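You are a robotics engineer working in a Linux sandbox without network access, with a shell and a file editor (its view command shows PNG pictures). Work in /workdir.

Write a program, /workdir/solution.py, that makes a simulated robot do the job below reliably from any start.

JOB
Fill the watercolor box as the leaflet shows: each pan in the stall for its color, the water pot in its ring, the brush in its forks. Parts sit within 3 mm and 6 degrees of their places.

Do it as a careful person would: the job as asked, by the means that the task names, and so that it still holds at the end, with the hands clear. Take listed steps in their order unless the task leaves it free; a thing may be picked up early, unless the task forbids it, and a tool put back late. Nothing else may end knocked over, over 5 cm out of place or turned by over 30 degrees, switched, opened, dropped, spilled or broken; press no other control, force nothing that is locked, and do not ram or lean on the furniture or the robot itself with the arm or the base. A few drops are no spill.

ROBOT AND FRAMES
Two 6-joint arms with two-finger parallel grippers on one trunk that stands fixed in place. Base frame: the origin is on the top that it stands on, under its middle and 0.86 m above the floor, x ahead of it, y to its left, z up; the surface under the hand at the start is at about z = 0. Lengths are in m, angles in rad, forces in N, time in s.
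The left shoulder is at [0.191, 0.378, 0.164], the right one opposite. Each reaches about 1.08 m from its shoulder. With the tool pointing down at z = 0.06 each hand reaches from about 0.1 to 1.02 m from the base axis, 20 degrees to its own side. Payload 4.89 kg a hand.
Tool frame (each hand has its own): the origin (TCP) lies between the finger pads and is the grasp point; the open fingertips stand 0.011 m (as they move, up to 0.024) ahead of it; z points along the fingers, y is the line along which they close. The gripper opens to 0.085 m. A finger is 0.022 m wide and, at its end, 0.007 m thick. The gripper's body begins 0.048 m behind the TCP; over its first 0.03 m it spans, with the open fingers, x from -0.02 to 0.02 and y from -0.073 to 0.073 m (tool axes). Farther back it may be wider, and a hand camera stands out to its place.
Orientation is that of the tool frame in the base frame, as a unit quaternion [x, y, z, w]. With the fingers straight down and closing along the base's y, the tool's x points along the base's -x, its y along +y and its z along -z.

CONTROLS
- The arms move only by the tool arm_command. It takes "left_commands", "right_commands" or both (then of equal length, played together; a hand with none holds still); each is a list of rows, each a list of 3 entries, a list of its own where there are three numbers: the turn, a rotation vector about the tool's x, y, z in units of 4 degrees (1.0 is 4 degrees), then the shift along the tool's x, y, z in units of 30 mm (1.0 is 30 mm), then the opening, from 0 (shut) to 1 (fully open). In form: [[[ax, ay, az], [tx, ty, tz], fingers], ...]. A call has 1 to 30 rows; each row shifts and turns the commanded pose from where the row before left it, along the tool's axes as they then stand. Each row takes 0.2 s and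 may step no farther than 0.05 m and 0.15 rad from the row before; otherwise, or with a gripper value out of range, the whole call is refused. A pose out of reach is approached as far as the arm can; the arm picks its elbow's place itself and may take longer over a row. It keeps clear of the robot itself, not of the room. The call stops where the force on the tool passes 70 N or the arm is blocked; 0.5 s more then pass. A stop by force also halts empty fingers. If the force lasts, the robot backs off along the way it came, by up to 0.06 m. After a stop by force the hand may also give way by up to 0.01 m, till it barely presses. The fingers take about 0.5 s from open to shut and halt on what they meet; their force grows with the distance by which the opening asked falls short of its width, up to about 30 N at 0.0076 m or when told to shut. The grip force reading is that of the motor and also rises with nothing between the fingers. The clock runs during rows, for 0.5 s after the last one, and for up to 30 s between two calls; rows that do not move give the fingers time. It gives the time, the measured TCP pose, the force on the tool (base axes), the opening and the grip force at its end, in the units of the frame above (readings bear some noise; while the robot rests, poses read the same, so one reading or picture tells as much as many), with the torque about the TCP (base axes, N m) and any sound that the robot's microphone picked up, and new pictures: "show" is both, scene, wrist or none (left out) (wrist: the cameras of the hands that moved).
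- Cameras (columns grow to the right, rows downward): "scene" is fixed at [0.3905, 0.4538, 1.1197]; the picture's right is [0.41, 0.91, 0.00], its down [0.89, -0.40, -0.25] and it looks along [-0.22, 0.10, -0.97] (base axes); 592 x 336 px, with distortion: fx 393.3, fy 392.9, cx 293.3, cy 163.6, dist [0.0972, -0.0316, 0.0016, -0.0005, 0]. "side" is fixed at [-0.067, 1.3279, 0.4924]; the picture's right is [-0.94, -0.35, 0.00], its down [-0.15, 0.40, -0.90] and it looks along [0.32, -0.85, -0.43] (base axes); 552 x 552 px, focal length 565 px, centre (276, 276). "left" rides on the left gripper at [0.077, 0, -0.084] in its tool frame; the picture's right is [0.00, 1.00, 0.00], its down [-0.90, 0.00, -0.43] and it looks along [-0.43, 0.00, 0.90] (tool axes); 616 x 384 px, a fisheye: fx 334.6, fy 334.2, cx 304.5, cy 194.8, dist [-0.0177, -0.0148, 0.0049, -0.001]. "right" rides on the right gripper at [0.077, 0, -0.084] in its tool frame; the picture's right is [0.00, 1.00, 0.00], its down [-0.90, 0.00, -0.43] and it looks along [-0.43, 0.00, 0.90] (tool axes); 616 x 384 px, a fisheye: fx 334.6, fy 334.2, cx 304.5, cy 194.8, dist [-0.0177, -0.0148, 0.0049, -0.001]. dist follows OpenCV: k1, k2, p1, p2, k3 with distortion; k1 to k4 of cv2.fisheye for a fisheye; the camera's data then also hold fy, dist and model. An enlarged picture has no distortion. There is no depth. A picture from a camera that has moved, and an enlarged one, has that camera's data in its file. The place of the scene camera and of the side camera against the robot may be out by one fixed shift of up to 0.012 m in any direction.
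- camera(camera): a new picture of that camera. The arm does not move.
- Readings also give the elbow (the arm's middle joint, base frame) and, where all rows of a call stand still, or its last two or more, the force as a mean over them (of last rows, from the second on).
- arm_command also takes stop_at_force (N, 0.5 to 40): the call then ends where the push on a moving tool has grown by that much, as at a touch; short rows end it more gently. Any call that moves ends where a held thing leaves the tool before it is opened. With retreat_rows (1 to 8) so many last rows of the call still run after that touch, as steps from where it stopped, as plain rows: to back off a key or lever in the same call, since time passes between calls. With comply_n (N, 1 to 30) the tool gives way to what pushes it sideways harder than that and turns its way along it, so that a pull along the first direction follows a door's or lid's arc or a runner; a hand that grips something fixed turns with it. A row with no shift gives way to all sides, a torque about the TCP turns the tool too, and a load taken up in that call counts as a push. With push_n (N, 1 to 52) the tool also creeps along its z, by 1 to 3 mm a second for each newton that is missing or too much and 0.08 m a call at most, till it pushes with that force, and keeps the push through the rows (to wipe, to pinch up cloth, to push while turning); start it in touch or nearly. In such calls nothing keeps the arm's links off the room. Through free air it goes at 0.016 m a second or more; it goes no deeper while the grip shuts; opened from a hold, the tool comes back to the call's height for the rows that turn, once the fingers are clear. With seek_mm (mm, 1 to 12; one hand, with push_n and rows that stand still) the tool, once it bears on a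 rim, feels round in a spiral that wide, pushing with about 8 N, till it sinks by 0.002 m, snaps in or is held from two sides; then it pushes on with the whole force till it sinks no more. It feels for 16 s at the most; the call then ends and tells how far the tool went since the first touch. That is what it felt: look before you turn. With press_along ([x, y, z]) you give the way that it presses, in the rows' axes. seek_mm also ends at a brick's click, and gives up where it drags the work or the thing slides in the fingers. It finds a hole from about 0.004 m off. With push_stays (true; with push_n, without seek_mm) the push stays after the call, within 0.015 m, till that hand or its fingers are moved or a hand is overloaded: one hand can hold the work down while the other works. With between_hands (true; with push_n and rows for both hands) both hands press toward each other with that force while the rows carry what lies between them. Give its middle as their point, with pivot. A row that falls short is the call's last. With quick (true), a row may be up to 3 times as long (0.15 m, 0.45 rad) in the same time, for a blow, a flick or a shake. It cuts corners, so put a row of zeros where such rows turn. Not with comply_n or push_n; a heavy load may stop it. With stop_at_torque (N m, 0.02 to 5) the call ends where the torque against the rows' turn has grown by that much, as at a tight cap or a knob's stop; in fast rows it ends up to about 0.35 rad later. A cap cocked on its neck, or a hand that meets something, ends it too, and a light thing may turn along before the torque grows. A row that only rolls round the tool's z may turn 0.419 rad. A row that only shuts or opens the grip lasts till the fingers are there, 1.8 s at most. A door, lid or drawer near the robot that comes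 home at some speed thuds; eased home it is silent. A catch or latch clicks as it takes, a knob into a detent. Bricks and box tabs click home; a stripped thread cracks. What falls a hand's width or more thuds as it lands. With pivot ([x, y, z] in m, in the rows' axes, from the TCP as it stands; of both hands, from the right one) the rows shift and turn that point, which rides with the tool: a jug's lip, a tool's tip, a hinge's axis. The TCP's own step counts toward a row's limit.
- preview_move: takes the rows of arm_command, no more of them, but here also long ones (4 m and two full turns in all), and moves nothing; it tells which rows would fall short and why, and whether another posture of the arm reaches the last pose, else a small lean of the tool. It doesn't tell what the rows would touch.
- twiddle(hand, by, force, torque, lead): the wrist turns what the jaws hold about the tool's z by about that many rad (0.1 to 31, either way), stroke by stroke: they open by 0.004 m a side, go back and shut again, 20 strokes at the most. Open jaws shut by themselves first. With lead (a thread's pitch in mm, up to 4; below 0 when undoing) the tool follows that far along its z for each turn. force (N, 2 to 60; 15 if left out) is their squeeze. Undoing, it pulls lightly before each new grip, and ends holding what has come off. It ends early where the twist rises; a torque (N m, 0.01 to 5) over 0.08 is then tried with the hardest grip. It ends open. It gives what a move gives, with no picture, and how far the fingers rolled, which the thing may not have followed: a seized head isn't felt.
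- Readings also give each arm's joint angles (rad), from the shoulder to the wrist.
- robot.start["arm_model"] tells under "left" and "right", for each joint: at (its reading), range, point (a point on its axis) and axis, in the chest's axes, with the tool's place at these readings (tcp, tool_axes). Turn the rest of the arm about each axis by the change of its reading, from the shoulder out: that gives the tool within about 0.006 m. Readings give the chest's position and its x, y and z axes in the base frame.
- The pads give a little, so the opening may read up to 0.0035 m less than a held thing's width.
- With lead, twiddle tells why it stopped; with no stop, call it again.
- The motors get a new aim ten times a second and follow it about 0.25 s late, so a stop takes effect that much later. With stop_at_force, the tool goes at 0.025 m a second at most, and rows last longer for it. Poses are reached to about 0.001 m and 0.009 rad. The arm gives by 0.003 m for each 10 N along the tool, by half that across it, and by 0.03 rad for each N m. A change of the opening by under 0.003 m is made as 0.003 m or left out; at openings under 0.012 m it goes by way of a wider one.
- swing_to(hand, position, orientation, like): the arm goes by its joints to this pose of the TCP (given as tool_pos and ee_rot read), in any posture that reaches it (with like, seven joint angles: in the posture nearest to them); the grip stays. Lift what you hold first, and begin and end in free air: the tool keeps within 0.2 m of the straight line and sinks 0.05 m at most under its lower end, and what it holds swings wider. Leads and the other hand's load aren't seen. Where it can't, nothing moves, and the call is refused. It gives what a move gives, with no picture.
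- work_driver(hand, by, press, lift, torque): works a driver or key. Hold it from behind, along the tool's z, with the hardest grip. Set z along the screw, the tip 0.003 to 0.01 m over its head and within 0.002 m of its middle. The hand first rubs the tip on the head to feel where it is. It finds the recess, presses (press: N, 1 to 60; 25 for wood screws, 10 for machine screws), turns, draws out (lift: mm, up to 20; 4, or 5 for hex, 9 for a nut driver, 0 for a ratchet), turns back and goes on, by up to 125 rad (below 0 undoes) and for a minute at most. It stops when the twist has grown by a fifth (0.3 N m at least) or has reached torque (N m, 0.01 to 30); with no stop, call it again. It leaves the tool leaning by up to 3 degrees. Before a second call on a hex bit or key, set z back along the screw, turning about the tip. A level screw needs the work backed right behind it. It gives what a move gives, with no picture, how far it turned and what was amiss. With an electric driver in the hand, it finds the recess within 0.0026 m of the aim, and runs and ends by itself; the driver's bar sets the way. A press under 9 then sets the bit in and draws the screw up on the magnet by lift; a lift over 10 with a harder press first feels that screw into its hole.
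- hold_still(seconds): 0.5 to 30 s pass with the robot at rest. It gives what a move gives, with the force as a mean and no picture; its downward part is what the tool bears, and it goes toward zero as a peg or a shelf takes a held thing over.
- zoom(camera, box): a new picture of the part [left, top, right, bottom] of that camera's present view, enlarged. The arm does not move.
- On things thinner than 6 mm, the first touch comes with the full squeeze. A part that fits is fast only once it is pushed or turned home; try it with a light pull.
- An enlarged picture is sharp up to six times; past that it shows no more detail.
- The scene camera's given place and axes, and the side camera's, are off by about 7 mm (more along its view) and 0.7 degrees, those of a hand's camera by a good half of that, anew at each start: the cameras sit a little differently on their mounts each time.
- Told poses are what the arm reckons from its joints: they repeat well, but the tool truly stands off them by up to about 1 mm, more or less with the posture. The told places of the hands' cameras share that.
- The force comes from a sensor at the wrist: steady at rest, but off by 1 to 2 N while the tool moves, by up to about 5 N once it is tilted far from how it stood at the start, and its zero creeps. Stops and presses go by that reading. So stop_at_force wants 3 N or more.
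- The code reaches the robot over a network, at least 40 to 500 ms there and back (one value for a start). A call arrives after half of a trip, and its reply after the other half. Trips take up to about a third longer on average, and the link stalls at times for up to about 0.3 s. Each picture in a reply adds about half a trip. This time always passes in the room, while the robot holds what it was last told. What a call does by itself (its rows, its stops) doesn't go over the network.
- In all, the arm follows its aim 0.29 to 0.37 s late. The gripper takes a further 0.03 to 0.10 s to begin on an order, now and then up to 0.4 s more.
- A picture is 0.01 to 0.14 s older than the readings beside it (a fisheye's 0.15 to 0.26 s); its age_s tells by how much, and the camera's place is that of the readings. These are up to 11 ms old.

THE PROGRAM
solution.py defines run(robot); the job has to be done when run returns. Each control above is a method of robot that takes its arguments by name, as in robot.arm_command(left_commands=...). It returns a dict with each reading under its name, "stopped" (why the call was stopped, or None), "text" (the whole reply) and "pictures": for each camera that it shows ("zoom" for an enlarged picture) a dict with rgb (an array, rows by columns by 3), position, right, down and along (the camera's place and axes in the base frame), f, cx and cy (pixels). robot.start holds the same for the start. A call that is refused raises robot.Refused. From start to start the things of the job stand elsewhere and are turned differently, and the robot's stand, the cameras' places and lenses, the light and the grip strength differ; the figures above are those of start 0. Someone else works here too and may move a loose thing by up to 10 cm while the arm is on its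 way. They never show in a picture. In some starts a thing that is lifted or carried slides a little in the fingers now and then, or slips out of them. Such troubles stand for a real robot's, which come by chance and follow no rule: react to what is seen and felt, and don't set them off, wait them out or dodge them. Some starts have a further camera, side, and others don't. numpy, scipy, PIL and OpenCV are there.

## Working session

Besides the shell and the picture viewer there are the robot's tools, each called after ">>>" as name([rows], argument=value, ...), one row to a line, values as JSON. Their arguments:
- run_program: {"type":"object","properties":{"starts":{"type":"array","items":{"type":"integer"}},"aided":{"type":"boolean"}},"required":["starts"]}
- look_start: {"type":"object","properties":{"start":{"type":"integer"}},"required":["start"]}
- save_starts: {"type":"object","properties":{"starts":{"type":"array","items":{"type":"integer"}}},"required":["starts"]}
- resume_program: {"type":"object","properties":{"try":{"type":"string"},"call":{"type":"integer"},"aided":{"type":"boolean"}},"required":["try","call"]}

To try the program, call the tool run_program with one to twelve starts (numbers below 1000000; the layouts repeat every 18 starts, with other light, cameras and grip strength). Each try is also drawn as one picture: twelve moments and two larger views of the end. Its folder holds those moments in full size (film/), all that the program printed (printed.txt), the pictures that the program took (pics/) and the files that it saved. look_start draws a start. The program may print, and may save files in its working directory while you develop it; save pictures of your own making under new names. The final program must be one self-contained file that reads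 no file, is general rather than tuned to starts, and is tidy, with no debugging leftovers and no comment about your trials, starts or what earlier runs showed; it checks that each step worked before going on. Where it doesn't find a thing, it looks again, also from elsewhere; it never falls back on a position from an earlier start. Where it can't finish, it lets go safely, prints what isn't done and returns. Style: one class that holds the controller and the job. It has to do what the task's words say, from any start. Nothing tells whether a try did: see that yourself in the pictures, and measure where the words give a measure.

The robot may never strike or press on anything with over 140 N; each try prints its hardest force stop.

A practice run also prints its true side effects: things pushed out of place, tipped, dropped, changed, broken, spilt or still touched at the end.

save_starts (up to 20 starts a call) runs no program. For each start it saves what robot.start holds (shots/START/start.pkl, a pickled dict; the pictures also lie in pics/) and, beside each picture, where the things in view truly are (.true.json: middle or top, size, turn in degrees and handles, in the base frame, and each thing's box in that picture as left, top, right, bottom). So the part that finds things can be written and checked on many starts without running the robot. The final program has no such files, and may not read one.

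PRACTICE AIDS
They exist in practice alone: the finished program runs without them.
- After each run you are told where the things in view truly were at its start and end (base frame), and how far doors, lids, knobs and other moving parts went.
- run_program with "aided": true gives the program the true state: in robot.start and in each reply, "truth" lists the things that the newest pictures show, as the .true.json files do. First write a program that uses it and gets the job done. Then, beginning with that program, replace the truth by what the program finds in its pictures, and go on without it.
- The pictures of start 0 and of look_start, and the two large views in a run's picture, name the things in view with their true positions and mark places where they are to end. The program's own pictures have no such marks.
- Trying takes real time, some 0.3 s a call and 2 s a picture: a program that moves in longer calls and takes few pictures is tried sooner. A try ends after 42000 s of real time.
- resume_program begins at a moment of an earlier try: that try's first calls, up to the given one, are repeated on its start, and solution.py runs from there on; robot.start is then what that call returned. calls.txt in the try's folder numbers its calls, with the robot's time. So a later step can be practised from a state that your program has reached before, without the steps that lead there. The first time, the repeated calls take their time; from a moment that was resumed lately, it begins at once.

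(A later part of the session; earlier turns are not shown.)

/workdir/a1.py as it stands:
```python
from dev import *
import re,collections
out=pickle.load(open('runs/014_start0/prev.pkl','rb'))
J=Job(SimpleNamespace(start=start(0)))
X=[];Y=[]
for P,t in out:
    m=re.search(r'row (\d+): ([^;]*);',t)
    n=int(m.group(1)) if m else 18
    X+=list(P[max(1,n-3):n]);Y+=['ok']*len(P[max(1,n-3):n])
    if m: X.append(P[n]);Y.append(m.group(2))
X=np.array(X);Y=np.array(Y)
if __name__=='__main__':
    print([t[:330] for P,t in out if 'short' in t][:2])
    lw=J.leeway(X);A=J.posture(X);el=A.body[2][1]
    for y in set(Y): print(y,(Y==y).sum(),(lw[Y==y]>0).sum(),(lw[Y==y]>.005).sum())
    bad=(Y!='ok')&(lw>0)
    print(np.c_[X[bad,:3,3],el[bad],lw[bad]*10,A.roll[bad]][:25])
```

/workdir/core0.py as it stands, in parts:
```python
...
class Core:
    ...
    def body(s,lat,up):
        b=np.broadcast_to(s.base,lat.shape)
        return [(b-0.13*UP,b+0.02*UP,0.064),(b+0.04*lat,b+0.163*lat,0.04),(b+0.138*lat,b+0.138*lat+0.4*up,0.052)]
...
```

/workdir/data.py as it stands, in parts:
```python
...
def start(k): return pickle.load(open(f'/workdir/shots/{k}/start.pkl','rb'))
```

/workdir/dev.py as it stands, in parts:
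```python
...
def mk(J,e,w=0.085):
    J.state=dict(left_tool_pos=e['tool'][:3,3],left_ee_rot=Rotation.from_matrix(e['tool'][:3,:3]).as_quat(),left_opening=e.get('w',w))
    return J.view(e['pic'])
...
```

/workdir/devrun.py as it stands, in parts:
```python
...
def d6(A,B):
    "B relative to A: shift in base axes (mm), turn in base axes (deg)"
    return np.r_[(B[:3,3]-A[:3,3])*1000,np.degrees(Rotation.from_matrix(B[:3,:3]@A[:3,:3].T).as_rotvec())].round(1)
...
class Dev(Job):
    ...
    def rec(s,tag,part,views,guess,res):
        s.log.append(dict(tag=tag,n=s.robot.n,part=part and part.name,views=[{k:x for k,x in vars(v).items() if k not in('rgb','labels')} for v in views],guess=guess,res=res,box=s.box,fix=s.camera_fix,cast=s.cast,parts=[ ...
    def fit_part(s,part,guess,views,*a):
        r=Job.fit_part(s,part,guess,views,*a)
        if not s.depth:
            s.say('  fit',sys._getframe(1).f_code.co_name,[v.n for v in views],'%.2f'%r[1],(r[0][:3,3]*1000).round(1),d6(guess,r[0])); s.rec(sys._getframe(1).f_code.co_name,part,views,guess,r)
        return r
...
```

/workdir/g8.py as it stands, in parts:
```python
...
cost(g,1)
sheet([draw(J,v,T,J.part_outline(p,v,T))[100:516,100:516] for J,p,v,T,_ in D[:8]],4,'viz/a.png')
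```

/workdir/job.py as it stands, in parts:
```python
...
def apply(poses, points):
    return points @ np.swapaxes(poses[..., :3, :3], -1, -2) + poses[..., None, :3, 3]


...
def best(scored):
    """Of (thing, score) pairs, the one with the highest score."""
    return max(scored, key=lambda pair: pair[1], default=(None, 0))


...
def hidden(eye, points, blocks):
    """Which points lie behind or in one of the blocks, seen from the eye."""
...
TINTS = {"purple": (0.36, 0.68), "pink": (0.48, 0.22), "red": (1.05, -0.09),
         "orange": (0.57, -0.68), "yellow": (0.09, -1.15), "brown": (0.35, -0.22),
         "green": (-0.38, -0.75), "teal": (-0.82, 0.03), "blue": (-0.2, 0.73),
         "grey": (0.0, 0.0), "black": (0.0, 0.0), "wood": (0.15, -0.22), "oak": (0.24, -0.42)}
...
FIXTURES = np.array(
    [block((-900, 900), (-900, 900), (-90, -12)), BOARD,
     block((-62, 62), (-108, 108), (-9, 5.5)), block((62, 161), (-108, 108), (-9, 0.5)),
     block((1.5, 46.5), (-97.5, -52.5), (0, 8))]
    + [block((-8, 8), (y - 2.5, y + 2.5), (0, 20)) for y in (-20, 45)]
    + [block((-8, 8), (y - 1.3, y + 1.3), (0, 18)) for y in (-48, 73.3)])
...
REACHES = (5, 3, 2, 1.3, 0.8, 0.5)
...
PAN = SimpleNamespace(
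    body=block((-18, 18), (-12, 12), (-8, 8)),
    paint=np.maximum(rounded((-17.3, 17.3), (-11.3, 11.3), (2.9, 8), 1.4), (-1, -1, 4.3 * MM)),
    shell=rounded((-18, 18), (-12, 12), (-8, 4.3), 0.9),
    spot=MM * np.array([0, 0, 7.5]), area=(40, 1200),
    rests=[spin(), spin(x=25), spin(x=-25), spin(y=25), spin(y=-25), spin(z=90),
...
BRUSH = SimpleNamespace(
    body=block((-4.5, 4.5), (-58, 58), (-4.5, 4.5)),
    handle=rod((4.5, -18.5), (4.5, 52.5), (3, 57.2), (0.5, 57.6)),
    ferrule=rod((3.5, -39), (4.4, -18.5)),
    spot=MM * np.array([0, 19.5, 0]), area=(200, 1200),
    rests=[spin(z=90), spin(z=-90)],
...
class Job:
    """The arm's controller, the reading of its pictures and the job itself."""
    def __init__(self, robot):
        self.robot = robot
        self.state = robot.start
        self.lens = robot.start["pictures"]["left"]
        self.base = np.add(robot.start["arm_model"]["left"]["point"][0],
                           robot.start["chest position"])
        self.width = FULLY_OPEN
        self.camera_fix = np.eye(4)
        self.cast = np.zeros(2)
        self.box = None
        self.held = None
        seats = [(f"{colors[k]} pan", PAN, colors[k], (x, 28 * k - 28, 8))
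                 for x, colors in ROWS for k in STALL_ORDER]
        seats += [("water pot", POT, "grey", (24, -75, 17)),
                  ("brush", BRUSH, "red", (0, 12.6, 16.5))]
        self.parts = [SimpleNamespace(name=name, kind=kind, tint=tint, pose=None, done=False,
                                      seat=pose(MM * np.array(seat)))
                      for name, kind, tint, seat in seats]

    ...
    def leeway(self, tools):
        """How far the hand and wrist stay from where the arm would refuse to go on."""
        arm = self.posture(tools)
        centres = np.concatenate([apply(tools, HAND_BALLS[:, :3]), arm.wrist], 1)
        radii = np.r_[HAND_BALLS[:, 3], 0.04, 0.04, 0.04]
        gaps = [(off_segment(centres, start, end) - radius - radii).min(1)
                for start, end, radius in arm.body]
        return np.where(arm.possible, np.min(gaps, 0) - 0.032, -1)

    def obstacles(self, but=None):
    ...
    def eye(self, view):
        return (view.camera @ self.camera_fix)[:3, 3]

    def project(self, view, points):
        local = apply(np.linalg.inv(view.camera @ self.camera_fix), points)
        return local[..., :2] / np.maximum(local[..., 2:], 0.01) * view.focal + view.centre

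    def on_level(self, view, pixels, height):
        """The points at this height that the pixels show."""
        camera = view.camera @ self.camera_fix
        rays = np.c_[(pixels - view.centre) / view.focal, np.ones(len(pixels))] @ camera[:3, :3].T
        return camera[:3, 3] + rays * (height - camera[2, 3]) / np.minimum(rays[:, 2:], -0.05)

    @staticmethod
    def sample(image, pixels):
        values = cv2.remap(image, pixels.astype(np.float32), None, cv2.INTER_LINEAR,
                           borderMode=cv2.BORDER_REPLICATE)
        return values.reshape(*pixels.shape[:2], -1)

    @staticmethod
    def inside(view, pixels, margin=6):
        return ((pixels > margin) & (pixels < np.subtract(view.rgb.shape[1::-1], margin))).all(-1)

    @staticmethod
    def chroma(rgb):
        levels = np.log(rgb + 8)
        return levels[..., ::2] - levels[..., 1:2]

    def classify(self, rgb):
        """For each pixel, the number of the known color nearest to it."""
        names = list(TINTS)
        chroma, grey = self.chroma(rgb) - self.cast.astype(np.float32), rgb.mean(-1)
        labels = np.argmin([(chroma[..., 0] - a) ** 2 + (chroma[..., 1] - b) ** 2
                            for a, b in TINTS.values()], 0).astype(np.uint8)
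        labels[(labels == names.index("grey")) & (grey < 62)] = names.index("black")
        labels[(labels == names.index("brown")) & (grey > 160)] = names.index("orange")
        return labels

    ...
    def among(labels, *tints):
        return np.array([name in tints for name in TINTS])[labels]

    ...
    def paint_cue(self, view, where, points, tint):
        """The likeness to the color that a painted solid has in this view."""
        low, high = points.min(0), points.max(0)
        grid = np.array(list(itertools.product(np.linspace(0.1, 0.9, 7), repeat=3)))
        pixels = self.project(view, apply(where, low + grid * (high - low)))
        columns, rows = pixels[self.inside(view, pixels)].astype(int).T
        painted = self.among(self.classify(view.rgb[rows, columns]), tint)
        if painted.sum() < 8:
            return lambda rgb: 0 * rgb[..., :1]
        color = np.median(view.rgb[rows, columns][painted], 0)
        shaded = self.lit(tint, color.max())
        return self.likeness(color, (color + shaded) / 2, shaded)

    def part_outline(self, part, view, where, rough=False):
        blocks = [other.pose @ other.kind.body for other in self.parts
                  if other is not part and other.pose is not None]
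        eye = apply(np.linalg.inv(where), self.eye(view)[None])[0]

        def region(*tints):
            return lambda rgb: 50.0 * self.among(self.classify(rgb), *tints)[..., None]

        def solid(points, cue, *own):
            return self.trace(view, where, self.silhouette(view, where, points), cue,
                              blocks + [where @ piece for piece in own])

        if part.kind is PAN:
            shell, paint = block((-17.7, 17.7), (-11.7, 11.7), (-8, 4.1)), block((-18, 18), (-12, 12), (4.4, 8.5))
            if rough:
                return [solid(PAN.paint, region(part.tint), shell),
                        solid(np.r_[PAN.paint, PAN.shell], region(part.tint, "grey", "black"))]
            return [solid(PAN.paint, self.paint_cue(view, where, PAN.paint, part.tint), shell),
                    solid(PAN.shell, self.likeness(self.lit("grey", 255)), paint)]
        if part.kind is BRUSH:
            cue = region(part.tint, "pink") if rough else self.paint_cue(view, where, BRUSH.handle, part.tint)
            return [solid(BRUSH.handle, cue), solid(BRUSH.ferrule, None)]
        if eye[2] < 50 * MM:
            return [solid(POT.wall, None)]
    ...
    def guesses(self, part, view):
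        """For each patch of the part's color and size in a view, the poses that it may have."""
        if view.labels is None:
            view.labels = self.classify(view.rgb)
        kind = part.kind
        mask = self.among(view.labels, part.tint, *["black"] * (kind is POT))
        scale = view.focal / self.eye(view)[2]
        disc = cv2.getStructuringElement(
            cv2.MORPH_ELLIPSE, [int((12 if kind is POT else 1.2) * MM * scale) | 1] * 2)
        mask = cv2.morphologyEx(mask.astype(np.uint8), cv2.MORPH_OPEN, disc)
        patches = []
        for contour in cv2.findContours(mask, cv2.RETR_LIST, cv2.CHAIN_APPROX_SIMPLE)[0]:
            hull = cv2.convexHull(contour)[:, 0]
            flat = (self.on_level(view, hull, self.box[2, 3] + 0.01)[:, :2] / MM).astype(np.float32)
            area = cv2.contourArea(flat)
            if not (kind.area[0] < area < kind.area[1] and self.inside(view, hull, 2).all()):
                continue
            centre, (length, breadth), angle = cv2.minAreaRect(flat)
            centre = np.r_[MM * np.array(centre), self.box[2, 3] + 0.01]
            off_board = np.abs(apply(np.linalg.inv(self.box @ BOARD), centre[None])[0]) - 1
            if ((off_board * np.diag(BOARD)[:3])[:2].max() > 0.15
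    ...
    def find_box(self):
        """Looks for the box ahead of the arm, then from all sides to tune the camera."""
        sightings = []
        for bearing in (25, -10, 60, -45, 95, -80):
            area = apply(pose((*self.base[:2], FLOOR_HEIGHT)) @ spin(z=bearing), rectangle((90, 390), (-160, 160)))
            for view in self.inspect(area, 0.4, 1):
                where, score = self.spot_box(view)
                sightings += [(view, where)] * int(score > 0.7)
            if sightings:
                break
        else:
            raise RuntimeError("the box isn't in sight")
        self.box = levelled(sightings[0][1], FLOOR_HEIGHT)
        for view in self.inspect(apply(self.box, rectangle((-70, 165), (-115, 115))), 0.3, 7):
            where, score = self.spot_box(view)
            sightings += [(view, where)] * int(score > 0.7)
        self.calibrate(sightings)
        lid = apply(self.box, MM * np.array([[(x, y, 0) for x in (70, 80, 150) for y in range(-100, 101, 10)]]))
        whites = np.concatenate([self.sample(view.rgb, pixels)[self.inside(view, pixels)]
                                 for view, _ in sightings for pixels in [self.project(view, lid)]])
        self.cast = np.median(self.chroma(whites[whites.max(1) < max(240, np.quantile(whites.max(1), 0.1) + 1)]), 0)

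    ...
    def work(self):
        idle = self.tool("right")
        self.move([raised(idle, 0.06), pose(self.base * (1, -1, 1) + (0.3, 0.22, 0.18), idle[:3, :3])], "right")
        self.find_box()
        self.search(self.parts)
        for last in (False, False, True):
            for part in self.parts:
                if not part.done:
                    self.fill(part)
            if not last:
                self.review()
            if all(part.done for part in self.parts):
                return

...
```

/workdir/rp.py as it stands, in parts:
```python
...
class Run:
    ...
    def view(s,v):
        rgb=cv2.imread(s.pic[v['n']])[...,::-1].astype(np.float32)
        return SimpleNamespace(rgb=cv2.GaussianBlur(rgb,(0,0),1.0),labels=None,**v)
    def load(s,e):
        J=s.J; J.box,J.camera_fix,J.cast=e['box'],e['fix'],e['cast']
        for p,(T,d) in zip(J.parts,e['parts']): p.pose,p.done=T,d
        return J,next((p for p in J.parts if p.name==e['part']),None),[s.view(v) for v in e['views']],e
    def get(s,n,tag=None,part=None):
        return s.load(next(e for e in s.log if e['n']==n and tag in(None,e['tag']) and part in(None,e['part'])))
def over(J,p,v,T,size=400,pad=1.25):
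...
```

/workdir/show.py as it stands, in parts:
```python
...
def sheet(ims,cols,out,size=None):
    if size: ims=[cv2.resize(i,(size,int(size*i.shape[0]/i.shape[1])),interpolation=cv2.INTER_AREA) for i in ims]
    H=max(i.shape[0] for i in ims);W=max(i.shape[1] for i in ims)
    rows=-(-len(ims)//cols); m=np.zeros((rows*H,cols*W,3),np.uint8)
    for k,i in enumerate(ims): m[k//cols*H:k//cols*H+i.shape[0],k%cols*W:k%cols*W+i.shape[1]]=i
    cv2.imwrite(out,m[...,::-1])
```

```bash
cd /workdir && python - <<'EOF'
s=open('job.py').read()
def rep(a,b,n=1):
    global s
    assert s.count(a)>=1,a
    s=s.replace(a,b)
rep('''        return np.where(arm.possible, np.min(gaps, 0) - 0.032, -1)
''','''        joints = np.concatenate([arm.wrist, arm.body[-1][1][:, None]], 1)
        off_trunk = np.linalg.norm(joints[..., :2], axis=2).min(1) - 0.16
        return np.where(arm.possible, np.minimum(np.min(gaps, 0) - 0.032, off_trunk), -1)
''')
rep("(0.3, 0.22, 0.18)","(0.32, 0.12, 0.18)")
open('job.py','w').write(s)
EOF
python a1.py | sed -n 2,4p; python - <<'EOF'
from rp import *
R=pickle.load(open('viz/Ra.pkl','rb'))+pickle.load(open('viz/Rb.pkl','rb'));cal=pickle.load(open('cal.pkl','rb'))
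top=np.array([[[x,y,.008] for x in(-.01,0,.01) for y in(-.006,0,.006)]])
def lev(J,v,P):
    u=J.project(v,P); m=J.inside(v,u)[0]&~hidden(J.eye(v),P[0],v.blocks)
    return np.median(J.sample(v.rgb,u)[0][m].mean(1)) if m.sum()>3 else None
lid=np.array([[[x,y,0] for x in(.07,.08,.15)for y in np.linspace(-.1,.1,20)]])
for k in range(18):
    log,tr=load(k);J=Job(SimpleNamespace(start=start(k)));J.box,J.camera_fix,J.cast=cal[k]
    V=[mk(J,e) for e in log if e['tag'] in('szoom','calib')];W=[mk(J,e) for e in log if e['tag'] in('szoom','part','calib')]
    T=[r for r in R if r[0]==k and r[1]=='black pan'][0][4]
    w=[x for v in V for x in [lev(J,v,apply(J.box,lid))] if x]
    b=[x for v in W for x in [lev(J,v,apply(T,top))] if x]
    br=[x for v in W for x in [lev(J,v,apply([r for r in R if r[0]==k and r[1]=='brown pan'][0][4],top))] if x]
    og=[x for v in W for x in [lev(J,v,apply([r for r in R if r[0]==k and r[1]=='orange pan'][0][4],top))] if x]
    print(k,'lid',np.percentile(w,[0,50,100]).round(),'black',np.percentile(b,[0,50,100]).round(),'brown',np.percentile(br,[0,50,100]).round(),'orange',np.percentile(og,[0,50,100]).round())
for n in('013_start6','013_start9','013_start14','013_start17'):
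    r=Run(n);o=[]
    for e in r.log:
        if e['part']=='black pan' and e['tag'] in('level','pick','place','review'):
            J,p,V,e=r.load(e);o+=[round(lev(J,v,apply(e['res'][0],top)) or 0) for v in V]
    print(n,o)
EOF
```

```text
ok 3000 2614 2471
the arm would meet the other arm 1 1 1
the arm would meet the robot's body 89 3 0
0 lid [141. 166. 180.] black [36. 45. 52.] brown [59. 63. 74.] orange [ 87. 108. 123.]
1 lid [154. 175. 208.] black [25. 53. 65.] brown [71. 91. 95.] orange [ 97. 127. 143.]
2 lid [184. 216. 229.] black [45. 59. 75.] brown [ 73.  88. 110.] orange [104. 120. 161.]
3 lid [175. 210. 249.] black [41. 44. 52.] brown [ 71.  82. 115.] orange [122. 130. 148.]
4 lid [152. 170. 194.] black [42. 55. 68.] brown [71. 72. 80.] orange [109. 122. 131.]
5 lid [189. 221. 242.] black [50. 66. 73.] brown [ 75.  87. 114.] orange [146. 151. 159.]
6 lid [189. 236. 246.] black [60. 61. 66.] brown [ 84. 102. 117.] orange [151. 156. 170.]
7 lid [153. 174. 190.] black [26. 39. 45.] brown [69. 82. 86.] orange [ 76.  99. 126.]
8 lid [138. 165. 183.] black [32. 36. 47.] brown [52. 68. 80.] orange [ 89. 115. 118.]
9 lid [171. 205. 230.] black [35. 57. 62.] brown [ 73.  80. 106.] orange [127. 150. 155.]
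10 lid [165. 191. 232.] black [41. 54. 59.] brown [73. 79. 99.] orange [ 97. 132. 157.]
11 lid [157. 184. 206.] black [36. 48. 61.] brown [57. 75. 92.] orange [102. 120. 133.]
12 lid [151. 191. 224.] black [38. 56. 68.] brown [83. 91. 96.] orange [110. 133. 151.]
13 lid [183. 202. 228.] black [51. 56. 68.] brown [89. 93. 99.] orange [ 91. 137. 162.]
14 lid [149. 166. 177.] black [28. 32. 34.] brown [44. 63. 77.] orange [ 94. 105. 127.]
15 lid [172. 210. 231.] black [36. 42. 43.] brown [65. 96. 96.] orange [123. 141. 153.]
16 lid [161. 194. 204.] black [38. 39. 39.] brown [81. 87. 94.] orange [107. 111. 132.]
17 lid [170. 199. 220.] black [34. 37. 40.] brown [79. 84. 98.] orange [122. 127. 132.]
013_start6 [57, 56, 67, 35, 36, 26, 29, 26, 26, 44, 31, 19, 27, 61, 60, 35, 39, 26, 46, 73, 78, 65, 58]
013_start9 [50, 72, 49, 82, 56, 41, 66, 30, 59, 60, 43, 27]
013_start14 [36, 21, 38, 55, 34, 22]
013_start17 [27, 71, 59, 56, 70, 29, 55, 51, 46, 29]
```

```bash
cd /workdir && python - <<'EOF'
s=open('job.py').read()
def rep(a,b,n=1):
    global s
    assert s.count(a)>=1,a
    s=s.replace(a,b)
a=s.index("    def classify(self"); b=s.index("    @staticmethod\n    def among")
s=s[:a]+'''    def classify(self, rgb, ignored=()):
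        """For each pixel, the number of the known color nearest to it."""
        names = list(TINTS)
        chroma, level = self.chroma(rgb), rgb.mean(-1) / self.white
        headroom = np.log(263 / (rgb[..., 1:2] + 8))
        labels = np.argmin([((chroma - np.minimum(np.float32(self.cast + tint), headroom)) ** 2).sum(-1)
                            + 9 * (name in ignored) for name, tint in TINTS.items()], 0).astype(np.uint8)
        labels[(labels == names.index("grey")) & (level < 0.42)] = names.index("black")
        labels[(labels == names.index("brown")) & (level > 0.68)] = names.index("orange")
        return labels

'''+s[b:]
rep("        self.cast = np.zeros(2)\n","        self.cast, self.white = np.zeros(2), 200.0\n        self.off_centre = 0.0\n")
rep('''        self.cast = np.median(self.chroma(whites[''','''        self.white = np.median(whites.mean(1))
        self.cast = np.median(self.chroma(whites[''')
rep('''    @staticmethod
    def likeness''','''    @staticmethod
    def darkness(rgb):
        return -40 * np.log(rgb.mean(-1, keepdims=True) + 8)

    @staticmethod
    def likeness''')
rep('''        painted = self.among(self.classify(view.rgb[rows, columns]), tint)
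        if painted.sum() < 8:
            return lambda rgb: 0 * rgb[..., :1]
''','''        painted = self.among(self.classify(view.rgb[rows, columns], ("wood", "oak")), tint)
        if painted.sum() < 8:
            return lambda rgb: 0 * rgb[..., :1]
        if tint == "black":
            return self.darkness
''')
rep('''        blocks = [other.pose @ other.kind.body for other in self.parts
                  if other is not part and other.pose is not None]
        eye =''','''        blocks = [*self.box @ FIXTURES[2:]] + [other.pose @ other.kind.body for other in self.parts
                                               if other is not part and other.pose is not None]
        eye =''')
rep('''                return [solid(PAN.paint, region(part.tint), shell),''','''                return [solid(PAN.paint, self.darkness if part.tint == "black" else region(part.tint), shell),''')
rep('''        mask = cv2.morphologyEx(mask.astype(np.uint8), cv2.MORPH_OPEN, disc)
        patches = []
        for contour in cv2.findContours(mask, cv2.RETR_LIST, cv2.CHAIN_APPROX_SIMPLE)[0]:
''','''        masks = [mask, mask & (view.rgb.mean(2) < 0.3 * self.white)] if part.tint == "black" else [mask]
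        patches = []
        for contour in itertools.chain(*(
                cv2.findContours(cv2.morphologyEx(mask.astype(np.uint8), cv2.MORPH_OPEN, disc),
                                 cv2.RETR_LIST, cv2.CHAIN_APPROX_SIMPLE)[0] for mask in masks)):
''')
open('job.py','w').write(s)
s=open('devrun.py').read()
s=s.replace("cast=s.cast,","cast=s.cast,white=s.white,")
open('devrun.py','w').write(s)
s=open('rp.py').read()
s=s.replace("e['box'],e['fix'],e['cast']\n","e['box'],e['fix'],e['cast']; J.white=e.get('white') or {'0':166,'6':236,'9':205,'14':166,'17':199}[s.name.split('start')[1]]\n")
open('rp.py','w').write(s)
EOF
cat > b1.py <<'EOF'
from rp import *
import sys
# in-box and on-board locate fits: old vs new
for n in sys.argv[1:]:
    r=Run(n);seen=set();o=[]
    for e in r.log:
        if e['tag']!='<genexpr>' or e['n'] in seen: continue
        seen.add(e['n']);J,p,V,e=r.load(e)
        f=best(J.fit_part(p,e['guess'],V,x) for x in(REACHES,REACHES[3:]))
        d=d6(J.box@p.seat,f[0])
        if np.linalg.norm(d[:3])<15: o.append('%s%d %.2f>%.2f z%.1f t%.0f'%(p.name[:3],e['n'],e['res'][1],f[1],d[2],np.degrees(np.arccos(f[0][2,2]) if p.kind is not BRUSH else np.arcsin(f[0][2,1]))))
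    print(n,' | '.join(o))
EOF
export OMP_NUM_THREADS=1; python b1.py 013_start6 013_start9 > viz/o1 & python b1.py 013_start14 013_start17 012_start0; wait; cat viz/o1
```

```text
013_start14 pur46 0.87>0.98 z0.1 t0 | ora67 0.84>0.98 z-0.1 t1 | pin105 0.85>0.98 z-0.1 t0 | red126 0.93>0.98 z0.5 t1 | yel164 0.84>0.97 z0.5 t1 | bla185 0.88>1.00 z-0.6 t1 | tea207 0.80>0.98 z0.3 t0 | bro228 0.92>0.98 z0.4 t0 | gre249 1.00>1.00 z0.4 t0 | blu270 0.80>0.97 z0.8 t1 | wat292 0.78>0.87 z1.9 t2 | bru313 0.85>0.88 z-1.4 t2
013_start17 pur46 0.79>0.99 z-0.3 t0 | ora67 0.92>0.98 z0.3 t1 | pin88 0.86>0.98 z0.6 t0 | red109 0.96>0.98 z-0.5 t0 | yel147 0.84>0.97 z0.5 t1 | bla185 0.74>0.88 z-0.1 t3 | tea206 0.76>0.85 z-0.2 t3 | bro227 0.83>0.98 z-0.8 t1 | gre248 0.98>0.98 z0.3 t1 | blu269 0.96>0.98 z0.3 t1 | wat290 0.86>0.97 z0.9 t1 | bru311 0.87>0.86 z0.8 t4
012_start0 pur46 0.95>0.98 z0.6 t0 | ora67 0.85>0.98 z0.4 t1 | pin88 0.80>0.98 z0.8 t0 | red109 0.90>0.98 z0.4 t1 | yel130 0.75>0.97 z0.6 t1 | bla151 0.82>0.98 z0.4 t2 | tea172 0.86>0.98 z1.1 t1 | bro194 0.72>0.89 z-0.7 t3 | gre215 0.92>1.00 z0.4 t1 | blu236 0.82>0.98 z0.1 t0 | wat257 0.84>0.91 z1.4 t1 | bru278 0.82>0.83 z-0.4 t4
013_start6 pur71 0.80>0.98 z0.3 t0 | ora92 0.81>0.98 z-0.1 t0 | pin113 0.82>0.98 z0.6 t1 | red136 0.99>0.99 z-0.1 t1 | yel158 0.86>0.99 z-0.1 t2 | bla179 0.75>1.00 z-0.4 t1 | bla196 0.71>0.99 z0.0 t2 | bla213 0.47>0.99 z-0.4 t1 | bla230 0.59>0.98 z-0.3 t2 | bla247 0.47>0.99 z-0.6 t1 | bla259 0.70>0.57 z4.7 t7 | bla276 0.72>1.00 z-0.5 t1 | tea310 0.87>0.99 z-0.1 t1 | bro331 0.94>0.98 z-0.3 t1 | gre352 0.99>0.99 z0.1 t0 | blu373 0.81>0.98 z0.1 t0 | wat394 0.88>0.98 z0.7 t0 | bru415 0.80>0.80 z3.6 t-3 | bru427 0.73>0.75 z3.6 t-8 | bru434 0.78>0.86 z-3.8 t2 | bru441 0.87>0.90 z-1.9 t2 | bla449 0.65>1.00 z-0.2 t0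 | bla456 0.61>1.00 z-0.2 t1 | bla463 0.17>1.00 z-0.6 t0
013_start9 pur46 0.93>0.99 z-0.3 t1 | ora67 0.92>0.99 z-0.1 t1 | pin105 0.89>0.99 z-0.1 t0 | red126 0.98>0.99 z-0.4 t0 | yel166 0.76>0.93 z-0.3 t3 | bla204 0.85>0.99 z-0.4 t1 | tea225 0.86>0.99 z-0.7 t0 | bro247 0.91>0.99 z-0.3 t0 | gre268 0.95>0.99 z-0.6 t1 | blu289 0.82>0.98 z-0.2 t0 | wat310 0.86>0.86 z1.3 t4 | bru331 0.87>0.89 z0.6 t3
```

```bash
cd /workdir && python - <<'EOF'
from rp import *
ims=[]
for n in('012_start0','013_start6','013_start9','013_start14','013_start17'):
    r=Run(n)
    for e in r.log:
        if e['part']=='water pot' and e['tag'] in('pick','place'):
            J,p,V,e=r.load(e)
            T,sc=J.fit_part(p,e['guess'],V,REACHES[2:],np.repeat([.001,.015],3))
            print(n,e['tag'],round(e['res'][1],2),d6(e['guess'],e['res'][0]),round(sc,2),d6(e['guess'],T))
            ims.append(over(J,p,V[0],T,400,1.0))
    e=[e for e in r.log if e['part']=='water pot' and e['tag']=='level'][-1];J,p,V,e=r.load(e)
    if len(ims)in(2,5): ims.append(over(J,p,V[1],e['res'][0],400,1.0))
sheet(ims,4,'viz/a.png')
EOF
```

```text
012_start0 pick 0.62 [-0.1 -0.3  1.9  1.5  0.4  4.4] 0.92 [-0.1  0.2 -0.   0.1  0.1 -0. ]
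012_start0 place 0.92 [ 1.4  0.  -2.4 -1.2  1.   0. ] 0.92 [ 1.4  0.  -2.4 -1.2  1.  -0. ]
013_start6 pick 0.93 [ 0.3 -0.5 -0.5  0.4  0.3  0.1] 0.92 [ 0.3 -0.7 -0.9  0.4  0.2  0. ]
013_start6 place 0.84 [ 0.5 -0.4 -0.1  0.6  1.4 -0. ] 0.84 [ 0.7 -0.4 -0.1  0.4  0.9 -0. ]
013_start9 pick 0.97 [-0.4  0.4 -0.1 -0.   0.1  0. ] 0.97 [-0.4  0.4 -0.1  0.   0.1  0. ]
013_start9 place 0.65 [ 0.8 -0.2  0.2  1.9 -7.5 -0. ] 0.89 [-1.5 -0.7 -0.3  0.3  0.3 -0. ]
013_start14 pick 0.87 [-0.  -0.1 -0.6  1.  -0.6  0.4] 0.84 [-0.1 -0.3 -0.9  0.6 -0.2  0.1]
013_start14 place 0.88 [-1.4 -0.   0.4  0.1 -1.1  0. ] 0.89 [-1.4 -0.   0.7  0.1 -1.1 -0. ]
013_start17 pick 0.82 [ 0.4 -0.2 -0.4  0.7 -1.   0.2] 0.81 [ 0.3 -0.4 -0.7  0.3 -0.5  0.2]
013_start17 place 0.88 [ 1.4  1.6 -0.7 -0.6 -0.5 -0. ] 0.88 [ 1.4  1.6 -0.7 -0.6 -0.5  0. ]
```

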